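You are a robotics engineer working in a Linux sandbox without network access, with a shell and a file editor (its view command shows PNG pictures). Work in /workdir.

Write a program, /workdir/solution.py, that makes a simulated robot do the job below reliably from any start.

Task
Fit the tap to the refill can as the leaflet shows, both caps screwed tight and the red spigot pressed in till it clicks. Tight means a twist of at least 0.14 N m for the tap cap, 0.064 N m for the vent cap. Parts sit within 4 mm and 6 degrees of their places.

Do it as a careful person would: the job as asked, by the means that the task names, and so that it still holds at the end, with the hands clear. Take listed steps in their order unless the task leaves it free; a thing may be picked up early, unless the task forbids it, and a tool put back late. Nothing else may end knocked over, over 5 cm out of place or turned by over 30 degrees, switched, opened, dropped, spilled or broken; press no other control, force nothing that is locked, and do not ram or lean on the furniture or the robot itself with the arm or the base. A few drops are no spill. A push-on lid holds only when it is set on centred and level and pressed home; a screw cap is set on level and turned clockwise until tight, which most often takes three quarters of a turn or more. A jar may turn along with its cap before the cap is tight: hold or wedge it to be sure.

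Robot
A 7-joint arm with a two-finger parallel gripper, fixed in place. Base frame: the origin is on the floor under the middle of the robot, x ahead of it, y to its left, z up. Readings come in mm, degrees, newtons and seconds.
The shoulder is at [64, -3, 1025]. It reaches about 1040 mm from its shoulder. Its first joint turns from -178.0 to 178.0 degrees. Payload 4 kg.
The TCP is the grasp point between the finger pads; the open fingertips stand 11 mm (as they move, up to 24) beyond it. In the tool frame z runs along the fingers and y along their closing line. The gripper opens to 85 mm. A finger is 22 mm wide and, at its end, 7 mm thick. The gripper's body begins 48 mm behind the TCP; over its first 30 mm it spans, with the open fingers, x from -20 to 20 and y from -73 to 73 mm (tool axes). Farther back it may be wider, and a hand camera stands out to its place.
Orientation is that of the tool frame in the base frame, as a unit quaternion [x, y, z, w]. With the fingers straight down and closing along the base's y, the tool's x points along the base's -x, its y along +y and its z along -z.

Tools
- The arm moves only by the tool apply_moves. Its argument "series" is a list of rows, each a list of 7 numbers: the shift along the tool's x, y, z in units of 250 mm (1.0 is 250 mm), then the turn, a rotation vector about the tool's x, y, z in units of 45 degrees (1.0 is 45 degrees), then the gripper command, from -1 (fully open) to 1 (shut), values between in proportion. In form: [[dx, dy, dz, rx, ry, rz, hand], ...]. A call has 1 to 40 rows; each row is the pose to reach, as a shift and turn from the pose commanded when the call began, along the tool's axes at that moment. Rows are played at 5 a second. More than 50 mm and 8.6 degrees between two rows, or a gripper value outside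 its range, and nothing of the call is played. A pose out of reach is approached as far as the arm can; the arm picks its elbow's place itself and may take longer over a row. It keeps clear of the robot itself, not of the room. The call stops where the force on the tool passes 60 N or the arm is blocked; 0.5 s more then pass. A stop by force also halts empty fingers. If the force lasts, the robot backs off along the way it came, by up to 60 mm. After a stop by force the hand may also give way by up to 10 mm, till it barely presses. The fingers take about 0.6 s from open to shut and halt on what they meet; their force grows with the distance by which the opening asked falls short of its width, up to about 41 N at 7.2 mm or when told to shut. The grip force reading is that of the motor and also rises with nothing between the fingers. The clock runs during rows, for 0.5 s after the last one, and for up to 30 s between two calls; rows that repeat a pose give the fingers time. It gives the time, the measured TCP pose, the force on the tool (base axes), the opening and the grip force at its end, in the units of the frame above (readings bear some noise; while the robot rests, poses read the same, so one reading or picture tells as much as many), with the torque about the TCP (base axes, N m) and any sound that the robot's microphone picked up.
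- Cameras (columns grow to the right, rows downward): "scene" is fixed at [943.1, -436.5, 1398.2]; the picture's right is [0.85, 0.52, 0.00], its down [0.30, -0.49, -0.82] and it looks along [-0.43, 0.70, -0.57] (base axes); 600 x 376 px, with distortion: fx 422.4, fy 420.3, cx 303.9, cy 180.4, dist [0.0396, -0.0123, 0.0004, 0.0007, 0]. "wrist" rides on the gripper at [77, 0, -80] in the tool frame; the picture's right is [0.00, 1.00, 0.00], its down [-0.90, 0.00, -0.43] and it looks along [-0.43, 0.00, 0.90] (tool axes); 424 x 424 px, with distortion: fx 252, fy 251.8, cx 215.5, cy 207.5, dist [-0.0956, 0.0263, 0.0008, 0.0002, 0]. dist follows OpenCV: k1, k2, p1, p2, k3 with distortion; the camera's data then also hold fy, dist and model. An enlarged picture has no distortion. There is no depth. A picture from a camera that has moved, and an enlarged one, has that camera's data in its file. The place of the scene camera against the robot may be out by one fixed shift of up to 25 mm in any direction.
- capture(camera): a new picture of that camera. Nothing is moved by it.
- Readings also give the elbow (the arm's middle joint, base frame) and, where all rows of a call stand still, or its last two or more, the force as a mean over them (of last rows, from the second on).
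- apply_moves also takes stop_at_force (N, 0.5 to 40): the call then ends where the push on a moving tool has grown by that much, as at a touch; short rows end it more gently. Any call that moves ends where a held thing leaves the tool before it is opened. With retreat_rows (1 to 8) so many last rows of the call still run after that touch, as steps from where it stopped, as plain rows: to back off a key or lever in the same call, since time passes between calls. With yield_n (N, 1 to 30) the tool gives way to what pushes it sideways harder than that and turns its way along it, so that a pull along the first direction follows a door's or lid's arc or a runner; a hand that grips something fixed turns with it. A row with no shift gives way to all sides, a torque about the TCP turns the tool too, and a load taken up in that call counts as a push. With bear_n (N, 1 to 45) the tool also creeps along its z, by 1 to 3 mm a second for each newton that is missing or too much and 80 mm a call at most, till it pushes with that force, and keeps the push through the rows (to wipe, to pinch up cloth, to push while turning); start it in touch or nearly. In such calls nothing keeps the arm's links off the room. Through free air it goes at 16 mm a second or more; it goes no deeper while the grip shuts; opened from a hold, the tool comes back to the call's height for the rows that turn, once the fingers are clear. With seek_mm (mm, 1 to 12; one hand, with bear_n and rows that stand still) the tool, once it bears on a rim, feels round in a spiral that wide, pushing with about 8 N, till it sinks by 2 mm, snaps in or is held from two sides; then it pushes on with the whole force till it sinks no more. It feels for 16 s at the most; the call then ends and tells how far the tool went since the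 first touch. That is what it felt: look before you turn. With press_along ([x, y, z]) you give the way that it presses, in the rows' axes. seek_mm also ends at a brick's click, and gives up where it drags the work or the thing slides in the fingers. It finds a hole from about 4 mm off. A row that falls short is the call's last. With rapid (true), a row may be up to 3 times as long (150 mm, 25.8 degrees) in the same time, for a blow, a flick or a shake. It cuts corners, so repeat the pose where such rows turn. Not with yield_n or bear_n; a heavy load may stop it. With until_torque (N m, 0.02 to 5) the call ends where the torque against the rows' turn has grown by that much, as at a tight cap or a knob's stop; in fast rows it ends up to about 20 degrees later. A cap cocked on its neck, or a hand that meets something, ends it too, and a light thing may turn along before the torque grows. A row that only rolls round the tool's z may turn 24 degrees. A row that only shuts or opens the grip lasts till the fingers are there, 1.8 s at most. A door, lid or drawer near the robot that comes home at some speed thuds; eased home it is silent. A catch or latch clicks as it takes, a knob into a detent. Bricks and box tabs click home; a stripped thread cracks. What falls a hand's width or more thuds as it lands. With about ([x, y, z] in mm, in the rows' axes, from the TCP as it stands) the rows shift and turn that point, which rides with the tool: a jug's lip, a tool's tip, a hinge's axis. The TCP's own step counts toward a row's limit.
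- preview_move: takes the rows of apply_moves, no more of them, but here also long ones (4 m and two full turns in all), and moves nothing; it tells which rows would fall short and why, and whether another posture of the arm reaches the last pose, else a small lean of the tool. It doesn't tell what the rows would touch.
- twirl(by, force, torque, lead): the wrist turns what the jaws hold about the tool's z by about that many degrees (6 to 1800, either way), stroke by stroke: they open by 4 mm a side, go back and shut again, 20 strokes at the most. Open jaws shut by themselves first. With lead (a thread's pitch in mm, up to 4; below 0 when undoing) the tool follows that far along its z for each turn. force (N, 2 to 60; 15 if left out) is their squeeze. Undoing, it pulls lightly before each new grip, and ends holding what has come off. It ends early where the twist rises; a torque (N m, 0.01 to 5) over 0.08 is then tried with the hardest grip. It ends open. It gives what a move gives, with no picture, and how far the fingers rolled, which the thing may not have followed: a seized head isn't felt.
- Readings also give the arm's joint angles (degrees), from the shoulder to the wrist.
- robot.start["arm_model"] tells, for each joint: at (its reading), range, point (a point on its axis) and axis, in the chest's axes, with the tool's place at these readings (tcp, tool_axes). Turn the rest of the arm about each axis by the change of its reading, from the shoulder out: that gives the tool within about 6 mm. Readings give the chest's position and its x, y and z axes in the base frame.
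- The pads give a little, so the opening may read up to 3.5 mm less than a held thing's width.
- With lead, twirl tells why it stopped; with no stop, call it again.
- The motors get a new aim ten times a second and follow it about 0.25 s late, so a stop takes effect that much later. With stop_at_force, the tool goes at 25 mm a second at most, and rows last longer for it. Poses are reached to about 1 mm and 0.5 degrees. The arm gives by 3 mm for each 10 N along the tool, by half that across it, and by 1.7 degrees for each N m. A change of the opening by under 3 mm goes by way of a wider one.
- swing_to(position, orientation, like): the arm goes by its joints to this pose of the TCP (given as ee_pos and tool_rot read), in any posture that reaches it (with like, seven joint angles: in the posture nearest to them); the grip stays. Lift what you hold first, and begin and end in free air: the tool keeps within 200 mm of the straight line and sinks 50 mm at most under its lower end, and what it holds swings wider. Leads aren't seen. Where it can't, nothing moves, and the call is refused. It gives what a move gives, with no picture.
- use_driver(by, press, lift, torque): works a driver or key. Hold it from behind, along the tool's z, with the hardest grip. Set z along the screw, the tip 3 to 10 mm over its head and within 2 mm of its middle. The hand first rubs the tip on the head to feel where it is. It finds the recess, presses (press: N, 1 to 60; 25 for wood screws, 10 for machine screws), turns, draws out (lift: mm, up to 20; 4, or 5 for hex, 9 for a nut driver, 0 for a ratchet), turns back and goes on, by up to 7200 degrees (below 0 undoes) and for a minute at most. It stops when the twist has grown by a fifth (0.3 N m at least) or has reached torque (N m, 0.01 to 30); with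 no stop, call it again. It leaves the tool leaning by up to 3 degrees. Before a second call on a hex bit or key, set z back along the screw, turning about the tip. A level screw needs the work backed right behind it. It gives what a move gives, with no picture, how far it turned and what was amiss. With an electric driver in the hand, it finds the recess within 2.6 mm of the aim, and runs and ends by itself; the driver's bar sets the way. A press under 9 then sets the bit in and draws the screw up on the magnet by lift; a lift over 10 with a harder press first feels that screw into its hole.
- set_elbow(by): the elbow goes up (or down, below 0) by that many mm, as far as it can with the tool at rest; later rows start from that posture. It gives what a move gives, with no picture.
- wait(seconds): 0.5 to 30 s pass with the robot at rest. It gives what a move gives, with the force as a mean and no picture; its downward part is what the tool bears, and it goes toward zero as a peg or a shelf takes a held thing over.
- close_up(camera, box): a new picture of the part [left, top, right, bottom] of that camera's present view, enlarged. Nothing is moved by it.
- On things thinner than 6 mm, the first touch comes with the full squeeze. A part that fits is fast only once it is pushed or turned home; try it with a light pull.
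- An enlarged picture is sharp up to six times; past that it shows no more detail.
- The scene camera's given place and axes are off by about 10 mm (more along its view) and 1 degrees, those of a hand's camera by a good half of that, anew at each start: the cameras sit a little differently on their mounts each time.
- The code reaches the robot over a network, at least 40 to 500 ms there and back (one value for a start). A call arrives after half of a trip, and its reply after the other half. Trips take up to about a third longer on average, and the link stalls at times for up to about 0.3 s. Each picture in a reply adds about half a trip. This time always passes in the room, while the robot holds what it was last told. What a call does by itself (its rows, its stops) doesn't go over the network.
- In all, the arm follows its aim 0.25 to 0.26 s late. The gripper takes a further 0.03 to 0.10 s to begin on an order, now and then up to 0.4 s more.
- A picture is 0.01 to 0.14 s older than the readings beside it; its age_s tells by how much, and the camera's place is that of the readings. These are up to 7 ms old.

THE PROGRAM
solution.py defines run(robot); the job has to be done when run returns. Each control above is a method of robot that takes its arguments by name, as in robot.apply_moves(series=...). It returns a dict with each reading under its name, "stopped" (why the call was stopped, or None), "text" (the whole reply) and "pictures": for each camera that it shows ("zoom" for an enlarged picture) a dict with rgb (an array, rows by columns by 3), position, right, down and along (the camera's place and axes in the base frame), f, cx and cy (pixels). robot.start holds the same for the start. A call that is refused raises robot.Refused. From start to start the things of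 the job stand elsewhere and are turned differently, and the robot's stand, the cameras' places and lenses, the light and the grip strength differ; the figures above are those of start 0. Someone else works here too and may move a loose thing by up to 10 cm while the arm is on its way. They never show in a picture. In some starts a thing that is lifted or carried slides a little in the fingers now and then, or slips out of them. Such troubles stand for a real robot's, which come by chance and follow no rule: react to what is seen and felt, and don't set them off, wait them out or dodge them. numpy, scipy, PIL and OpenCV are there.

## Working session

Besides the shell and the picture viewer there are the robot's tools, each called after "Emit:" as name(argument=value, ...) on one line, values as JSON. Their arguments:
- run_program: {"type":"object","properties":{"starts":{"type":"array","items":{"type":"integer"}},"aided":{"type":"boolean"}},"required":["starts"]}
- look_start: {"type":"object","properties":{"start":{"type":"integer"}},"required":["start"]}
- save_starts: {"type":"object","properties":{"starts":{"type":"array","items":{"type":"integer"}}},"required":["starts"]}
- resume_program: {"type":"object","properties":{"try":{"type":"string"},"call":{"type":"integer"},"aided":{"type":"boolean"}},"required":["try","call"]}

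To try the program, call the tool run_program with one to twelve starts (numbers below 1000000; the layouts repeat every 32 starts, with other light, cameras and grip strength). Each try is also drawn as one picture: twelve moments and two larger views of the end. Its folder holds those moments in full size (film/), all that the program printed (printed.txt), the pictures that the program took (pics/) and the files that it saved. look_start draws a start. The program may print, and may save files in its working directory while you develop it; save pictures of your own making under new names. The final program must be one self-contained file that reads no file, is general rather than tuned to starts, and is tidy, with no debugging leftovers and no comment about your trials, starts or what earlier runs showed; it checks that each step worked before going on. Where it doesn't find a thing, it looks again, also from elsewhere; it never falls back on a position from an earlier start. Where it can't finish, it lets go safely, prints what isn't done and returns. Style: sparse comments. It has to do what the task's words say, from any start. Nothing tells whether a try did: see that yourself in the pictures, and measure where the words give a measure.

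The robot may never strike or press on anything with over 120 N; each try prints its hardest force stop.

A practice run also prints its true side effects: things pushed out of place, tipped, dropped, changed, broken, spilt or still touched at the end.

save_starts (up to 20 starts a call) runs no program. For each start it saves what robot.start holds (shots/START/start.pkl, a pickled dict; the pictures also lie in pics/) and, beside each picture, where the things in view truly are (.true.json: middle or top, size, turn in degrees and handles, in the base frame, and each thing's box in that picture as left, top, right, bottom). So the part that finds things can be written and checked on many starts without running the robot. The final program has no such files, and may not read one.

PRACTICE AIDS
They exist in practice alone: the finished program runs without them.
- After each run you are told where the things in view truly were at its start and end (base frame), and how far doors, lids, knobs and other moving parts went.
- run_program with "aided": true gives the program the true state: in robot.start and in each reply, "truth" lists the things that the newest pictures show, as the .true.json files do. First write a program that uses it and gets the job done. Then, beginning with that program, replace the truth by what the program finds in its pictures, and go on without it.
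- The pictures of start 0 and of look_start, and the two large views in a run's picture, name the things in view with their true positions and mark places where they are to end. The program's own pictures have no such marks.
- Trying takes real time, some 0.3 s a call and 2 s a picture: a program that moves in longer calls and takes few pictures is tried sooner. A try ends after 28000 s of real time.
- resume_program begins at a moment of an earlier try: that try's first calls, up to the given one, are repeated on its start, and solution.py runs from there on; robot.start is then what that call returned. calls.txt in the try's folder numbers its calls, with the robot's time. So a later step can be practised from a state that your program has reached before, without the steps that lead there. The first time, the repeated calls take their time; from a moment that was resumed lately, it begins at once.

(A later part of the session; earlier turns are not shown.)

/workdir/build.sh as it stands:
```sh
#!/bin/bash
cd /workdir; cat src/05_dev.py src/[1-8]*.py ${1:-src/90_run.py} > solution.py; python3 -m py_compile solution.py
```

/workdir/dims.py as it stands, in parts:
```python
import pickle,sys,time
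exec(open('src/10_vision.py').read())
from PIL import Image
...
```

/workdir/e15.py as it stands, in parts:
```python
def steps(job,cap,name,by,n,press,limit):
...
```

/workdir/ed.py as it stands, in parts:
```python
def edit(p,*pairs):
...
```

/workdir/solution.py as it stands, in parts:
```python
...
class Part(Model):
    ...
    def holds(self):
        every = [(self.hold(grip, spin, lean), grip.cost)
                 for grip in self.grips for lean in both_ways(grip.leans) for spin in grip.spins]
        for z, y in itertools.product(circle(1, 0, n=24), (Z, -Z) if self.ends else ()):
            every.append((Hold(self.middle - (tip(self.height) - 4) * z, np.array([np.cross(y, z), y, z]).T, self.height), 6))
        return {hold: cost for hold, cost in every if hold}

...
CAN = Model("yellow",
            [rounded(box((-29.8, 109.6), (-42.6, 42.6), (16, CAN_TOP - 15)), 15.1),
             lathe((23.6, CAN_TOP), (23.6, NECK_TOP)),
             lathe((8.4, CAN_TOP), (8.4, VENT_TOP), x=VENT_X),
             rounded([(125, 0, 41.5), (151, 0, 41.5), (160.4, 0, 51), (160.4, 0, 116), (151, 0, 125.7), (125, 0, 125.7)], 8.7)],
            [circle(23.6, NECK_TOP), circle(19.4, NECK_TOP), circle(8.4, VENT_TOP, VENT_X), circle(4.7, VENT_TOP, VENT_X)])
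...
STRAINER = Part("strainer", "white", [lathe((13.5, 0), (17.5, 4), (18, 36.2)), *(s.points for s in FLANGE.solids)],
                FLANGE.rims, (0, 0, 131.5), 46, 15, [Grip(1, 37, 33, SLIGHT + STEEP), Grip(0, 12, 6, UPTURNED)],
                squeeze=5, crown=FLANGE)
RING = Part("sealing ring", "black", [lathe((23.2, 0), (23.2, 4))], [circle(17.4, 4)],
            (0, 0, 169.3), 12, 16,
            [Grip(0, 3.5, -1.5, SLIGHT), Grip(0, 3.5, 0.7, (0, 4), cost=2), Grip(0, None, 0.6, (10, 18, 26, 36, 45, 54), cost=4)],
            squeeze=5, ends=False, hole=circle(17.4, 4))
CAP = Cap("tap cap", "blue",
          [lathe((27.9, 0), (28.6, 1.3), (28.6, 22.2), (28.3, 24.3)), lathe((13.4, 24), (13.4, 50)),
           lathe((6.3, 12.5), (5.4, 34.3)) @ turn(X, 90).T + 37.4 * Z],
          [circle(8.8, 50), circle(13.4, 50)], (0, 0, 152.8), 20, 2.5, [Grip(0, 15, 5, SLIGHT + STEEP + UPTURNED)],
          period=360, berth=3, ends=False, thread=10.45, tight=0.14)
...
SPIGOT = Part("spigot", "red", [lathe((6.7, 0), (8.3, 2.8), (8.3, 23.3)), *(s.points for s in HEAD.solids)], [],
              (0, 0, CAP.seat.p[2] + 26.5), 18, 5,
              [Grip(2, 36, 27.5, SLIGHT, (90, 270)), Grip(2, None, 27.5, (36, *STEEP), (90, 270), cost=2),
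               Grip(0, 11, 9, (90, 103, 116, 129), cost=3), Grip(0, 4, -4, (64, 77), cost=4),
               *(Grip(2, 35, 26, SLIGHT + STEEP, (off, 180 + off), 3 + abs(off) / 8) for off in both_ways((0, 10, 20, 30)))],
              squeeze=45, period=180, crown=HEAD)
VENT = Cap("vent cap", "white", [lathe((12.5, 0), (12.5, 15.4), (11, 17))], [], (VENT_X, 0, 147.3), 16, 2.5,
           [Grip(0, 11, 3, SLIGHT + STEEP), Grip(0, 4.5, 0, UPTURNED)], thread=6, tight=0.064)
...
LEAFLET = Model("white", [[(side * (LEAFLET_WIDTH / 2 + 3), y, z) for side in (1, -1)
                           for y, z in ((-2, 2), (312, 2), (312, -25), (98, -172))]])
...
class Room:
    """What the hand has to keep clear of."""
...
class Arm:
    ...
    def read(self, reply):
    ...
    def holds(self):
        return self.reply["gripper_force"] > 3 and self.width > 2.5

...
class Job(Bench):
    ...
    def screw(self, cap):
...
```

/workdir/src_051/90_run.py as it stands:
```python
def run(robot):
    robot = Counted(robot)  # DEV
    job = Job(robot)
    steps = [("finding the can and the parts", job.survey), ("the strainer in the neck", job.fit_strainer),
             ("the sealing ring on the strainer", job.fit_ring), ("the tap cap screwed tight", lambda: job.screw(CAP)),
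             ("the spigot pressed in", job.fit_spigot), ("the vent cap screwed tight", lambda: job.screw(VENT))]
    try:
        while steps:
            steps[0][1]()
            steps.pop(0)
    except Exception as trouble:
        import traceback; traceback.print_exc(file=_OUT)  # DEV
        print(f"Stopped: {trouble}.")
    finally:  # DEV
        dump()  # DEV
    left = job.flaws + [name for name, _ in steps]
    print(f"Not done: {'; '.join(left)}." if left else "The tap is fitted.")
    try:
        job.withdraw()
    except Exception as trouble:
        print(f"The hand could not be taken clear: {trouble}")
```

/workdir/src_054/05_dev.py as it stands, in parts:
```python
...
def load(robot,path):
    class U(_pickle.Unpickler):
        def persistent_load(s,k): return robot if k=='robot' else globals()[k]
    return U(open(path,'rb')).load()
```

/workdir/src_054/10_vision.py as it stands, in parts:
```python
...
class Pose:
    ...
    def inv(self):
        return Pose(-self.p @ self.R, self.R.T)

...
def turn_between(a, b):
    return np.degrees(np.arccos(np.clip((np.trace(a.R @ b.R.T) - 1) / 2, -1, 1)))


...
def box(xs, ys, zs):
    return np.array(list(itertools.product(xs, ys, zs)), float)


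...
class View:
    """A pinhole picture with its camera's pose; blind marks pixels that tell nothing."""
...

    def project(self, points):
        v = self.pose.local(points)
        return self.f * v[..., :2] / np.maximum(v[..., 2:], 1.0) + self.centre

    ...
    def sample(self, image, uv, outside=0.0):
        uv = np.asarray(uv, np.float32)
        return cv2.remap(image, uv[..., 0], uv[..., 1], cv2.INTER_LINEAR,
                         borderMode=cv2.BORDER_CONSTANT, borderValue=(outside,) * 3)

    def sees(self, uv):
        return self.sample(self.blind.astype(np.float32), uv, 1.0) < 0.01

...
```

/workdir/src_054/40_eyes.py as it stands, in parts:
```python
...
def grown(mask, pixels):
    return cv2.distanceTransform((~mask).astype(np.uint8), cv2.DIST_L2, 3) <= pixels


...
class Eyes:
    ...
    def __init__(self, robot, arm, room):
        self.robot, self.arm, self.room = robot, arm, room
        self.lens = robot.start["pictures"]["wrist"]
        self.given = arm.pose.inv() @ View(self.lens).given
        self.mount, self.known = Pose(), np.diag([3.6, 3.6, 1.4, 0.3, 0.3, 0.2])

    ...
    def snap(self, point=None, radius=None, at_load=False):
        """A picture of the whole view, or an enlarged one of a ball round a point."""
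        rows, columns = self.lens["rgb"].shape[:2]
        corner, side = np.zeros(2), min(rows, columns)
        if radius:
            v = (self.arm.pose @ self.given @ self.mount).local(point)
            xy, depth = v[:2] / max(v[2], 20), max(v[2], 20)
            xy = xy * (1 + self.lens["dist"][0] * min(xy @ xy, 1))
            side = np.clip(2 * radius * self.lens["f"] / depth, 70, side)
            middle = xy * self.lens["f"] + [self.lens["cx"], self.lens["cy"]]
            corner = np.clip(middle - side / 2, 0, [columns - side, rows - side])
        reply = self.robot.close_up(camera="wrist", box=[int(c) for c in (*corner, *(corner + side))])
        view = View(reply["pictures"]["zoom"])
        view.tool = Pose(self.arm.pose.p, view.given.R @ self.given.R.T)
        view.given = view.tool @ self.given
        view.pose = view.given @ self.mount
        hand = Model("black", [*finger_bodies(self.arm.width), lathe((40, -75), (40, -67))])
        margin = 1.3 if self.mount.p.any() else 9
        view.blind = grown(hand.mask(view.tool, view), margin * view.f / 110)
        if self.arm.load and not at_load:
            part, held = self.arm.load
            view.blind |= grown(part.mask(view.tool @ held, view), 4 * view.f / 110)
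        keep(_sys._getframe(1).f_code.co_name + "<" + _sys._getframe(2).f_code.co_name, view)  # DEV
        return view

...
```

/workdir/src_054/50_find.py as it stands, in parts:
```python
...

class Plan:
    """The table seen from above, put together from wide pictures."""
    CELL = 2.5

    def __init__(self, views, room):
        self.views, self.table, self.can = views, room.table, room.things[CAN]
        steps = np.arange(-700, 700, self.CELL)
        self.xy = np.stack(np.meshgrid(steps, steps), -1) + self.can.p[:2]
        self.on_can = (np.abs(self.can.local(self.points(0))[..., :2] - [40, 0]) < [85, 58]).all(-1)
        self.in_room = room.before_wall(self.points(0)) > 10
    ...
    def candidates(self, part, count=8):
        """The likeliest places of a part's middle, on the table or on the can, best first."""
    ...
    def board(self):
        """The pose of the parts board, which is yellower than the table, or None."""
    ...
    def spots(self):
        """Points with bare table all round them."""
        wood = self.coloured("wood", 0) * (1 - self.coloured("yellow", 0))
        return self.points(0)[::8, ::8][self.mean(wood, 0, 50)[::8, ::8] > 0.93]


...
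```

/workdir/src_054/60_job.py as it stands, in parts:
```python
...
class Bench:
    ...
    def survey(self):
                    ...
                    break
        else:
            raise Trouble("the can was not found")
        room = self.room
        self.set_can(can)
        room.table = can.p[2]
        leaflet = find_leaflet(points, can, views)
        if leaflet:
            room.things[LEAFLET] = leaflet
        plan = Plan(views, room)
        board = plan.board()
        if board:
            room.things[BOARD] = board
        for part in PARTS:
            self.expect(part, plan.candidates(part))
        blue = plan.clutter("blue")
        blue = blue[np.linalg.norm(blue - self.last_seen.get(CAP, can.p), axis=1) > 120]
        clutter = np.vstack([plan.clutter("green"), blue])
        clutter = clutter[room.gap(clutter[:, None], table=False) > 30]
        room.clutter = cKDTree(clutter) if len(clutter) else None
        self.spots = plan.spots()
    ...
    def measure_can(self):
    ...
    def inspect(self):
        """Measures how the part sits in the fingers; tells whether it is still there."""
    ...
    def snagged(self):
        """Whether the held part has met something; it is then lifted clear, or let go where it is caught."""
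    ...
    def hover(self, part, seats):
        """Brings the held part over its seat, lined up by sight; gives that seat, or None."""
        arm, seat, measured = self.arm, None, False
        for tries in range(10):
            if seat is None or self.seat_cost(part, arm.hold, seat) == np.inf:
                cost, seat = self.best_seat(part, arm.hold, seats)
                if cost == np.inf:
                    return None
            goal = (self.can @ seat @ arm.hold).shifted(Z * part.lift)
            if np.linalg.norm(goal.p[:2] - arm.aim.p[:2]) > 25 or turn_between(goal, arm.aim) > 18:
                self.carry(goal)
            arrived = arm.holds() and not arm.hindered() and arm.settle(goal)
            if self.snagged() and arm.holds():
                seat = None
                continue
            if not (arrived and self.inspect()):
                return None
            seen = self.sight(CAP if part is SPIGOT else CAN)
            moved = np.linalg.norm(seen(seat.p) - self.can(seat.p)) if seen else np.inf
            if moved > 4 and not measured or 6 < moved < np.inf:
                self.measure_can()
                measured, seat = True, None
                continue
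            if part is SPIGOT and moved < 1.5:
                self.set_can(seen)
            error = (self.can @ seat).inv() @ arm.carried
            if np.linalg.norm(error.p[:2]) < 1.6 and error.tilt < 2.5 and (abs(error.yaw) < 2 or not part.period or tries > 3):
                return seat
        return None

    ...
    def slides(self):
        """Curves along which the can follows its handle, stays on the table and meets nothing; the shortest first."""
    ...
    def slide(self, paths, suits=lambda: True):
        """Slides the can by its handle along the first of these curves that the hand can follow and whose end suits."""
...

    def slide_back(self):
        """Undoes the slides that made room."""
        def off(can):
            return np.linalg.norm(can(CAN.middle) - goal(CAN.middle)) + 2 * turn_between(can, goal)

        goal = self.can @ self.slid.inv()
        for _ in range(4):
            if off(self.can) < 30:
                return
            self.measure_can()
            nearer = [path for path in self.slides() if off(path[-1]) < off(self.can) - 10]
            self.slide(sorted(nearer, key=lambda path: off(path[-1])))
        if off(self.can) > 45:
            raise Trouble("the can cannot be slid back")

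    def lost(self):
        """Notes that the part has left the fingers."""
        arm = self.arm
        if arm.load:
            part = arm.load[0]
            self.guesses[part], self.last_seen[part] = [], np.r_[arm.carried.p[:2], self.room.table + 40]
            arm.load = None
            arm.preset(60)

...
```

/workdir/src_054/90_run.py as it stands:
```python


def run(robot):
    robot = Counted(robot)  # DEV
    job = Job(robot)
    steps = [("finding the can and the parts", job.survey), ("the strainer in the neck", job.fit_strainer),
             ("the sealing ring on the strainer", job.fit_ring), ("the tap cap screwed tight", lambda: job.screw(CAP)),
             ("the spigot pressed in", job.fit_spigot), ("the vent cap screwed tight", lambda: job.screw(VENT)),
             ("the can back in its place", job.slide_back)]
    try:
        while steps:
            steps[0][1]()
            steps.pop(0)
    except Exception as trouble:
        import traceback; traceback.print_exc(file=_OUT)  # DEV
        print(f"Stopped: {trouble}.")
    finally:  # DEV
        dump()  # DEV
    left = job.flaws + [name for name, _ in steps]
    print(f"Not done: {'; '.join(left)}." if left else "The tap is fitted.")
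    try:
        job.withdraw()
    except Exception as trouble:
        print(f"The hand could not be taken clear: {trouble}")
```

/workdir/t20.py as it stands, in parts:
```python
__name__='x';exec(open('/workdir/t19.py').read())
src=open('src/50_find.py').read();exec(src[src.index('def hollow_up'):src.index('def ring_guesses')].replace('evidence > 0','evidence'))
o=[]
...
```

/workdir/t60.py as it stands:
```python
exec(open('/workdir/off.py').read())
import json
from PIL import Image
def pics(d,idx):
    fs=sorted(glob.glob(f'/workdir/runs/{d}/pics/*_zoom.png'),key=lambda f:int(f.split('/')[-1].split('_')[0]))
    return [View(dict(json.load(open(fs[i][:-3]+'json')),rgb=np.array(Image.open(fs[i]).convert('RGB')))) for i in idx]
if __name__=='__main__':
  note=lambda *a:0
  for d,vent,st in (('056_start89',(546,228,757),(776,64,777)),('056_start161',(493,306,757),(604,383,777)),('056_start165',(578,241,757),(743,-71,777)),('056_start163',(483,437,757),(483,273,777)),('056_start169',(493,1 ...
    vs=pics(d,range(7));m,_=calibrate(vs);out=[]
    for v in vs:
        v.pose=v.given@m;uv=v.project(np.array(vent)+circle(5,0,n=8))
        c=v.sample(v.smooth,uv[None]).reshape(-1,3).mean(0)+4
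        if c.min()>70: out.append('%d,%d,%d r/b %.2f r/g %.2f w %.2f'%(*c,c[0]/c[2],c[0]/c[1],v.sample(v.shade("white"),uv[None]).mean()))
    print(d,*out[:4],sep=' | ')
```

```bash
cd /workdir; cat > /tmp/e.py <<'E'
exec(open('/workdir/ed.py').read())
edit('10_vision.py',
('''    def project(self, points):
''','''    def balance(self, gains):
        self.smooth, self.shades = self.smooth * np.float32(gains), {}

    def project(self, points):
'''))
edit('40_eyes.py',
('''        self.mount, self.known = Pose(), np''','''        self.gains = np.ones(3)
        self.mount, self.known = Pose(), np'''),
('''        view = View(reply["pictures"]["zoom"])
''','''        view = View(reply["pictures"]["zoom"])
        view.balance(self.gains)
'''))
edit('50_find.py',
('''class Plan:
''','''def white_gains(leaflet, views):
    """Gains for red, green and blue that take a strong colour cast out of the leaflet's paper."""
    sheet = leaflet(box(range(-170, 171, 10), range(10, 200, 10), [0]))[None]
    colours = np.vstack([view.sample(view.smooth, view.project(sheet))[view.sees(view.project(sheet))] for view in views]) + 4
    if len(colours) < 100:
        return np.ones(3)
    paper = colours[colours[:, 2] >= np.median(colours[:, 2])]
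    tint = np.median(paper / paper[:, :1], axis=0)
    return np.clip(np.clip(tint, [1, 0.91, 0.81], [1, 0.96, 0.88]) / tint, 0.8, 1.15)


class Plan:
'''))
edit('60_job.py',
('''            room.things[LEAFLET] = leaflet
''','''            room.things[LEAFLET] = leaflet
            self.eyes.gains = white_gains(leaflet, views)
            for view in views:
                view.balance(self.eyes.gains)
'''),
('''            if self.snagged() and arm.holds():
                seat = None''','''            if self.snagged() and self.inspect():
                seat = None'''),
('''            if self.snagged() and arm.holds():
                continue''','''            if self.snagged() and self.inspect():
                continue'''),
(('    def slide_back(self','    def lost(self'),'''    def astray(self, path=None):
        """How far the slides so far, and then that one, take the can from its place; its turn counts too."""
        slid = self.slid @ path[0].inv() @ path[-1] if path else self.slid
        return np.linalg.norm(slid(CAN.middle) - CAN.middle) + 2 * turn_between(slid, Pose())

    def slide_back(self):
        for _ in range(4):
            if self.astray() > 30:
                self.measure_can()
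                self.slide(sorted((path for path in self.slides() if self.astray(path) < self.astray() - 10), key=self.astray))

'''))
edit('90_run.py',
('''lambda: job.screw(VENT)),
             ("the can back in its place", job.slide_back)]''','lambda: job.screw(VENT))]'),
('''            steps.pop(0)
''','''            steps.pop(0)
        job.slide_back()
'''),
('''    print(f"Not done''','''    if job.astray() > 45:
        left.append("the can back in its place")
    print(f"Not done'''))
E
python3 /tmp/e.py; ./final.sh; cat > t62.py <<'E'
__name__='x';exec(open('/workdir/t60.py').read())
import sys
note=lambda *a:0
T={'056_start89':[(776,64),(603,168),(537,338),(499,198),(546,228)],'056_start161':[(604,383),(667,171),(574,287),(774,122),(493,306)],'056_start165':[(743,-71),(623,55),(839,50),(641,206),(578,241)],'056_start163':[(483,273),(568,75),(498,169),(681,-23),(483,437)],'056_start169':[(712,146),(532,238),(529,389),(636,334),(493,186)],'056_start174':[(458,297),(578,182),(746,213),(605,383),(533,315)],'055_start60':[(589,79),(461,193),(384,287),(602,252),(586,29)],'055_start63':[(387,202),(536,82),(583,237),(506,247),(413,310)],'055_start90':[(572,226),(674,168),(790,265),(689,356),(593,156)],'055_start164':[(548,264),(674,153),(508,439),(620,356),(650,284)],'055_start171':[(559,404),(603,238),(830,201),(710,99),(778,316)],'055_start183':[(564,631),(571,263),(451,343),(561,382),(769,234)]}
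jobs=[(d,range(7)) for d in T]+[('056_start89',range(231,238)),('056_start89',range(247,254))]
for d,idx in jobs[int(sys.argv[1])::2]:
    m,can,lf=[Pose(*x) for x in pickle.load(open(f'/tmp/s_{d}.pkl','rb'))]
    vs=pics(d,idx)
    for v in vs: v.pose=v.given@m; v.blind=grown(v.smooth.max(2)<45,4)&(np.arange(424)[:,None]>250)
    room=Room();room.things={CAN:can,LEAFLET:lf};room.table=can.p[2];out=[];g=white_gains(lf,vs)
    for gains in (np.ones(3),g):
        for v in vs: v.balance(gains)
        P=Plan(vs,room)
        out.append(([next((k for k,c in enumerate(P.candidates(p)) if np.linalg.norm(c[:2]-t)<25),None) for p,t in zip((STRAINER,RING,CAP,SPIGOT,VENT),T[d])],len(P.spots()),bool(P.board())))
    print(d,idx[0],g,*out,vs[0].smooth.dtype,flush=True)
E
export OMP_NUM_THREADS=1; (python3 t62.py 0 > /tmp/a0.txt 2>&1 & python3 t62.py 1 > /tmp/a1.txt 2>&1; wait); cat /tmp/a0.txt /tmp/a1.txt; tail -22 solution.py
```

```text
UNDEFINED top pairs
2264 lines; longest 130 ; over 130: []
suspect: [(88, 'return np.degrees(np.arccos(np.clip((np.trace(a.R @ b.R.T) -')]
056_start89 0 [1.   0.93 0.87] ([2, 0, 0, None, None], 5, False) ([0, 0, 0, 0, 0], 168, True) float32
056_start165 0 [1. 1. 1.] ([0, 0, 0, 0, 0], 253, True) ([0, 0, 0, 0, 0], 253, True) float32
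056_start169 0 [1. 1. 1.] ([0, 0, 0, 0, 0], 207, True) ([0, 0, 0, 0, 0], 207, True) float32
055_start60 0 [1.   0.98 1.  ] ([0, 0, 0, 0, 0], 267, True) ([0, 0, 0, 0, 0], 267, True) float32
055_start90 0 [1. 1. 1.] ([0, 0, 0, 0, 0], 224, True) ([0, 0, 0, 0, 0], 224, True) float32
055_start171 0 [1.   0.95 0.91] ([0, 0, 0, 0, 0], 207, True) ([0, 0, 0, 0, 0], 224, True) float32
056_start89 231 [1.   0.93 0.88] ([None, None, None, None, None], 8, False) ([None, None, None, None, 0], 174, True) float32
056_start161 0 [1.   1.02 1.02] ([0, 0, 0, 0, 0], 210, True) ([0, 0, 0, 0, 0], 207, True) float32
056_start163 0 [1.   0.98 0.9 ] ([0, 0, 0, 0, 0], 142, True) ([0, 0, 0, 0, 0], 218, True) float32
056_start174 0 [1.   1.   0.97] ([0, 0, 0, 0, 0], 260, True) ([0, 0, 0, 0, 0], 264, True) float32
055_start63 0 [1. 1. 1.] ([0, 0, 0, 0, 0], 264, True) ([0, 0, 0, 0, 0], 265, True) float32
055_start164 0 [1. 1. 1.] ([0, 0, 0, 0, 0], 224, True) ([0, 0, 0, 0, 0], 224, True) float32
055_start183 0 [1.   0.99 0.96] ([0, 0, 0, 0, 0], 177, True) ([0, 0, 0, 0, 0], 181, True) float32
056_start89 247 [1.   0.93 0.87] ([None, None, None, None, None], 0, False) ([None, None, None, None, 0], 227, True) float32


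def run(robot):
    job = Job(robot)
    steps = [("finding the can and the parts", job.survey), ("the strainer in the neck", job.fit_strainer),
             ("the sealing ring on the strainer", job.fit_ring), ("the tap cap screwed tight", lambda: job.screw(CAP)),
             ("the spigot pressed in", job.fit_spigot), ("the vent cap screwed tight", lambda: job.screw(VENT))]
    try:
        while steps:
            steps[0][1]()
            steps.pop(0)
        job.slide_back()
    except Exception as trouble:
        print(f"Stopped: {trouble}.")
    left = job.flaws + [name for name, _ in steps]
    if job.astray() > 45:
        left.append("the can back in its place")
    print(f"Not done: {'; '.join(left)}." if left else "The tap is fitted.")
    try:
        job.withdraw()
    except Exception as trouble:
        print(f"The hand could not be taken clear: {trouble}")
```

```bash
cd /workdir; cp solution.py final_056.py; cp -r src src_056; md5sum solution.py
```

```text
10593e4e589f2a7d06911bfcc27e2b72  solution.py
```

Emit:
run_program(starts=[89,215,160,166,168,91])

```text
start 89: the program ran to its end; ended at 1134 s after 512 calls; force stops 0; side effects: none; picture: runs/057_start89/film.png
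truly, at the start (base frame, mm): refill can middle [339.0, 502.0, 823.0], turned -42.0 degrees; strainer cup middle [776.0, 64.0, 761.0], turned -22.0 degrees; sealing ring middle [603.0, 168.0, 764.0], turned -45.0 degrees; tap cap middle [537.0, 338.0, 765.0], turned 58.0 degrees; tap spigot middle [499.0, 198.0, 761.0], turned 149.0 degrees; vent cap middle [546.0, 228.0, 748.0], turned 15.0 degrees; tap parts board middle [675.0, 180.0, 758.0], turned -45.0 degrees; tap leaflet middle [815.0, 378.0, 873.0], turned -45.0 degrees
truly, at the end (base frame, mm): refill can middle [338.0, 500.0, 823.0], turned -43.0 degrees; tap cap middle [288.0, 542.0, 918.0], turned -41.0 degrees; tap spigot middle [291.0, 545.0, 941.0], turned 139.0 degrees; vent cap middle [360.0, 480.0, 896.0], turned -53.0 degrees; tap parts board middle [675.0, 180.0, 758.0], turned -45.0 degrees; tap leaflet middle [815.0, 378.0, 873.0], turned -45.0 degrees
The tap is fitted.

start 215: the program ran to its end; ended at 931 s after 432 calls; force stops 0; side effects: none; picture: runs/057_start215/film.png
truly, at the start (base frame, mm): refill can middle [400.0, 526.0, 823.0], turned -173.0 degrees; strainer cup middle [564.0, 631.0, 761.0], turned -54.0 degrees; sealing ring middle [571.0, 263.0, 764.0], turned -43.0 degrees; tap cap middle [451.0, 343.0, 765.0], turned 146.0 degrees; tap spigot middle [561.0, 382.0, 761.0], turned -83.0 degrees; vent cap middle [769.0, 234.0, 748.0], turned 63.0 degrees
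truly, at the end (base frame, mm): refill can middle [398.0, 527.0, 823.0], turned -173.0 degrees; tap cap middle [462.0, 539.0, 918.0], turned -171.0 degrees; tap spigot middle [462.0, 535.0, 941.0], turned -171.0 degrees; vent cap middle [368.0, 524.0, 896.0], turned 10.0 degrees
The tap is fitted.

start 160: the program ran to its end; ended at 686 s after 337 calls; force stops 0; side effects: none; picture: runs/057_start160/film.png
truly, at the start (base frame, mm): refill can middle [499.0, 398.0, 823.0], turned -178.0 degrees; strainer cup middle [645.0, 232.0, 761.0], turned 80.0 degrees; sealing ring middle [663.0, 31.0, 764.0], turned -49.0 degrees; tap cap middle [661.0, -78.0, 767.0], turned 17.0 degrees; tap spigot middle [551.0, 185.0, 761.0], turned -62.0 degrees; vent cap middle [741.0, -23.0, 758.0], turned -158.0 degrees
truly, at the end (base frame, mm): refill can middle [500.0, 398.0, 823.0], turned -178.0 degrees; tap cap middle [565.0, 405.0, 918.0], turned -176.0 degrees; tap spigot middle [566.0, 401.0, 941.0], turned 4.0 degrees; vent cap middle [471.0, 397.0, 896.0], turned -136.0 degrees
The tap is fitted.

start 166: the program ran to its end; ended at 1463 s after 728 calls; force stops 0; side effects: none; picture: runs/057_start166/film.png
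truly, at the start (base frame, mm): refill can middle [494.0, 482.0, 823.0], turned -9.0 degrees; strainer cup middle [820.0, 188.0, 761.0], turned -69.0 degrees; sealing ring middle [639.0, 274.0, 764.0], turned -45.0 degrees; tap cap middle [687.0, 407.0, 772.0], turned 71.0 degrees; tap spigot middle [622.0, 197.0, 761.0], turned -11.0 degrees; vent cap middle [733.0, 165.0, 752.0], turned -135.0 degrees; tap parts board middle [711.0, 286.0, 758.0], turned -45.0 degrees
truly, at the end (base frame, mm): refill can middle [488.0, 484.0, 823.0], turned -13.0 degrees; tap cap middle [424.0, 495.0, 918.0], turned -13.0 degrees; tap spigot middle [424.0, 498.0, 941.0], turned -12.0 degrees; vent cap middle [517.0, 477.0, 896.0], turned -8.0 degrees; tap parts board middle [711.0, 286.0, 758.0], turned -45.0 degrees
The tap is fitted.

start 168: the program ran to its end; ended at 1223 s after 714 calls; force stops 0; side effects: none; picture: runs/057_start168/film.png
truly, at the start (base frame, mm): refill can middle [474.0, 531.0, 823.0], turned -88.0 degrees; strainer cup middle [545.0, 330.0, 761.0], turned 31.0 degrees; sealing ring middle [627.0, 207.0, 764.0], turned -52.0 degrees; tap cap middle [633.0, 397.0, 765.0], turned 138.0 degrees; tap spigot middle [725.0, 137.0, 771.0], turned -48.0 degrees; vent cap middle [773.0, 59.0, 748.0], turned -171.0 degrees; tap parts board middle [700.0, 211.0, 758.0], turned -52.0 degrees
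truly, at the end (base frame, mm): refill can middle [476.0, 537.0, 823.0], turned -99.0 degrees; tap cap middle [483.0, 601.0, 918.0], turned -100.0 degrees; tap spigot middle [486.0, 601.0, 941.0], turned 80.0 degrees; vent cap middle [471.0, 507.0, 896.0], turned 127.0 degrees; tap parts board middle [700.0, 211.0, 758.0], turned -52.0 degrees
The tap is fitted.

start 91: the program ran to its end; ended at 667 s after 354 calls; force stops 0; side effects: none; picture: runs/057_start91/film.png
truly, at the start (base frame, mm): refill can middle [341.0, 567.0, 823.0], turned 179.0 degrees; strainer cup middle [698.0, 59.0, 761.0], turned 20.0 degrees; sealing ring middle [603.0, 238.0, 764.0], turned -45.0 degrees; tap cap middle [454.0, 373.0, 765.0], turned 78.0 degrees; tap spigot middle [796.0, 184.0, 752.0], turned 44.0 degrees; vent cap middle [533.0, 420.0, 748.0], turned -85.0 degrees
truly, at the end (base frame, mm): refill can middle [341.0, 567.0, 823.0], turned 179.0 degrees; tap cap middle [406.0, 570.0, 918.0], turned -180.0 degrees; tap spigot middle [406.0, 566.0, 941.0], turned 180.0 degrees; vent cap middle [311.0, 568.0, 896.0], turned -98.0 degrees
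The tap is fitted.
```

Emit:
run_program(starts=[170,172,175,61,85])

```text
start 170: the program ran to its end; ended at 878 s after 417 calls; force stops 0; side effects: none; picture: runs/058_start170/film.png
truly, at the start (base frame, mm): refill can middle [396.0, 355.0, 823.0], turned 145.0 degrees; strainer cup middle [514.0, 227.0, 761.0], turned 145.0 degrees; sealing ring middle [589.0, 114.0, 764.0], turned -52.0 degrees; tap cap middle [507.0, 475.0, 765.0], turned 26.0 degrees; tap spigot middle [481.0, 171.0, 761.0], turned 28.0 degrees; vent cap middle [609.0, 285.0, 748.0], turned 35.0 degrees; tap parts board middle [663.0, 118.0, 758.0], turned -52.0 degrees
truly, at the end (base frame, mm): refill can middle [397.0, 356.0, 823.0], turned 143.0 degrees; tap cap middle [452.0, 320.0, 918.0], turned 144.0 degrees; tap spigot middle [449.0, 317.0, 941.0], turned -37.0 degrees; vent cap middle [373.0, 374.0, 896.0], turned -50.0 degrees; tap parts board middle [663.0, 118.0, 758.0], turned -52.0 degrees
The tap is fitted.

start 172: the program ran to its end; ended at 828 s after 471 calls; force stops 0; side effects: none; picture: runs/058_start172/film.png
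truly, at the start (base frame, mm): refill can middle [322.0, 441.0, 823.0], turned 165.0 degrees; strainer cup middle [413.0, 265.0, 761.0], turned 89.0 degrees; sealing ring middle [550.0, 137.0, 764.0], turned -40.0 degrees; tap cap middle [512.0, 319.0, 765.0], turned 66.0 degrees; tap spigot middle [482.0, 113.0, 761.0], turned -70.0 degrees; vent cap middle [638.0, 288.0, 753.0], turned 100.0 degrees
truly, at the end (base frame, mm): refill can middle [322.0, 441.0, 823.0], turned 165.0 degrees; tap cap middle [386.0, 427.0, 918.0], turned 166.0 degrees; tap spigot middle [385.0, 424.0, 941.0], turned -14.0 degrees; vent cap middle [293.0, 449.0, 896.0], turned -132.0 degrees
The tap is fitted.

start 175: the program ran to its end; ended at 1556 s after 925 calls; force stops 0; side effects: none; picture: runs/058_start175/film.png
truly, at the start (base frame, mm): refill can middle [625.0, 244.0, 823.0], turned -136.0 degrees; strainer cup middle [801.0, 55.0, 771.0], turned -24.0 degrees; sealing ring middle [687.0, 105.0, 764.0], turned -43.0 degrees; tap cap middle [730.0, 171.0, 775.0], turned -45.0 degrees; tap spigot middle [777.0, -40.0, 761.0], turned 51.0 degrees; vent cap middle [668.0, 28.0, 748.0], turned 158.0 degrees
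truly, at the end (base frame, mm): refill can middle [628.0, 249.0, 823.0], turned -149.0 degrees; tap cap middle [682.0, 286.0, 918.0], turned -149.0 degrees; tap spigot middle [684.0, 283.0, 941.0], turned 31.0 degrees; vent cap middle [602.0, 234.0, 896.0], turned 60.0 degrees
The tap is fitted.

start 61: the program ran to its end; ended at 629 s after 338 calls; force stops 0; side effects: none; picture: runs/058_start61/film.png
truly, at the start (base frame, mm): refill can middle [379.0, 505.0, 823.0], turned 84.0 degrees; strainer cup middle [405.0, 242.0, 761.0], turned -38.0 degrees; sealing ring middle [497.0, 132.0, 764.0], turned -45.0 degrees; tap cap middle [471.0, 330.0, 765.0], turned 20.0 degrees; tap spigot middle [607.0, 85.0, 771.0], turned -4.0 degrees; vent cap middle [644.0, 24.0, 748.0], turned 135.0 degrees
truly, at the end (base frame, mm): refill can middle [375.0, 505.0, 823.0], turned 76.0 degrees; tap cap middle [363.0, 440.0, 918.0], turned 75.0 degrees; tap spigot middle [360.0, 441.0, 941.0], turned 75.0 degrees; vent cap middle [382.0, 534.0, 896.0], turned 59.0 degrees
The tap is fitted.

start 85: the program ran to its end; ended at 1587 s after 863 calls; force stops 0; side effects: none; picture: runs/058_start85/film.png
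truly, at the start (base frame, mm): refill can middle [359.0, 477.0, 823.0], turned -165.0 degrees; strainer cup middle [627.0, 25.0, 761.0], turned 105.0 degrees; sealing ring middle [535.0, 181.0, 764.0], turned -48.0 degrees; tap cap middle [419.0, 315.0, 765.0], turned 144.0 degrees; tap spigot middle [669.0, 241.0, 771.0], turned 56.0 degrees; vent cap middle [502.0, 296.0, 748.0], turned 155.0 degrees
truly, at the end (base frame, mm): refill can middle [370.0, 486.0, 823.0], turned -166.0 degrees; tap cap middle [433.0, 505.0, 918.0], turned -164.0 degrees; tap spigot middle [434.0, 501.0, 941.0], turned 16.0 degrees; vent cap middle [341.0, 479.0, 896.0], turned 98.0 degrees
The tap is fitted.
```

```bash
cd /workdir && md5sum solution.py && python3 -m py_compile solution.py && echo ok
```

```text
10593e4e589f2a7d06911bfcc27e2b72  solution.py
ok
```

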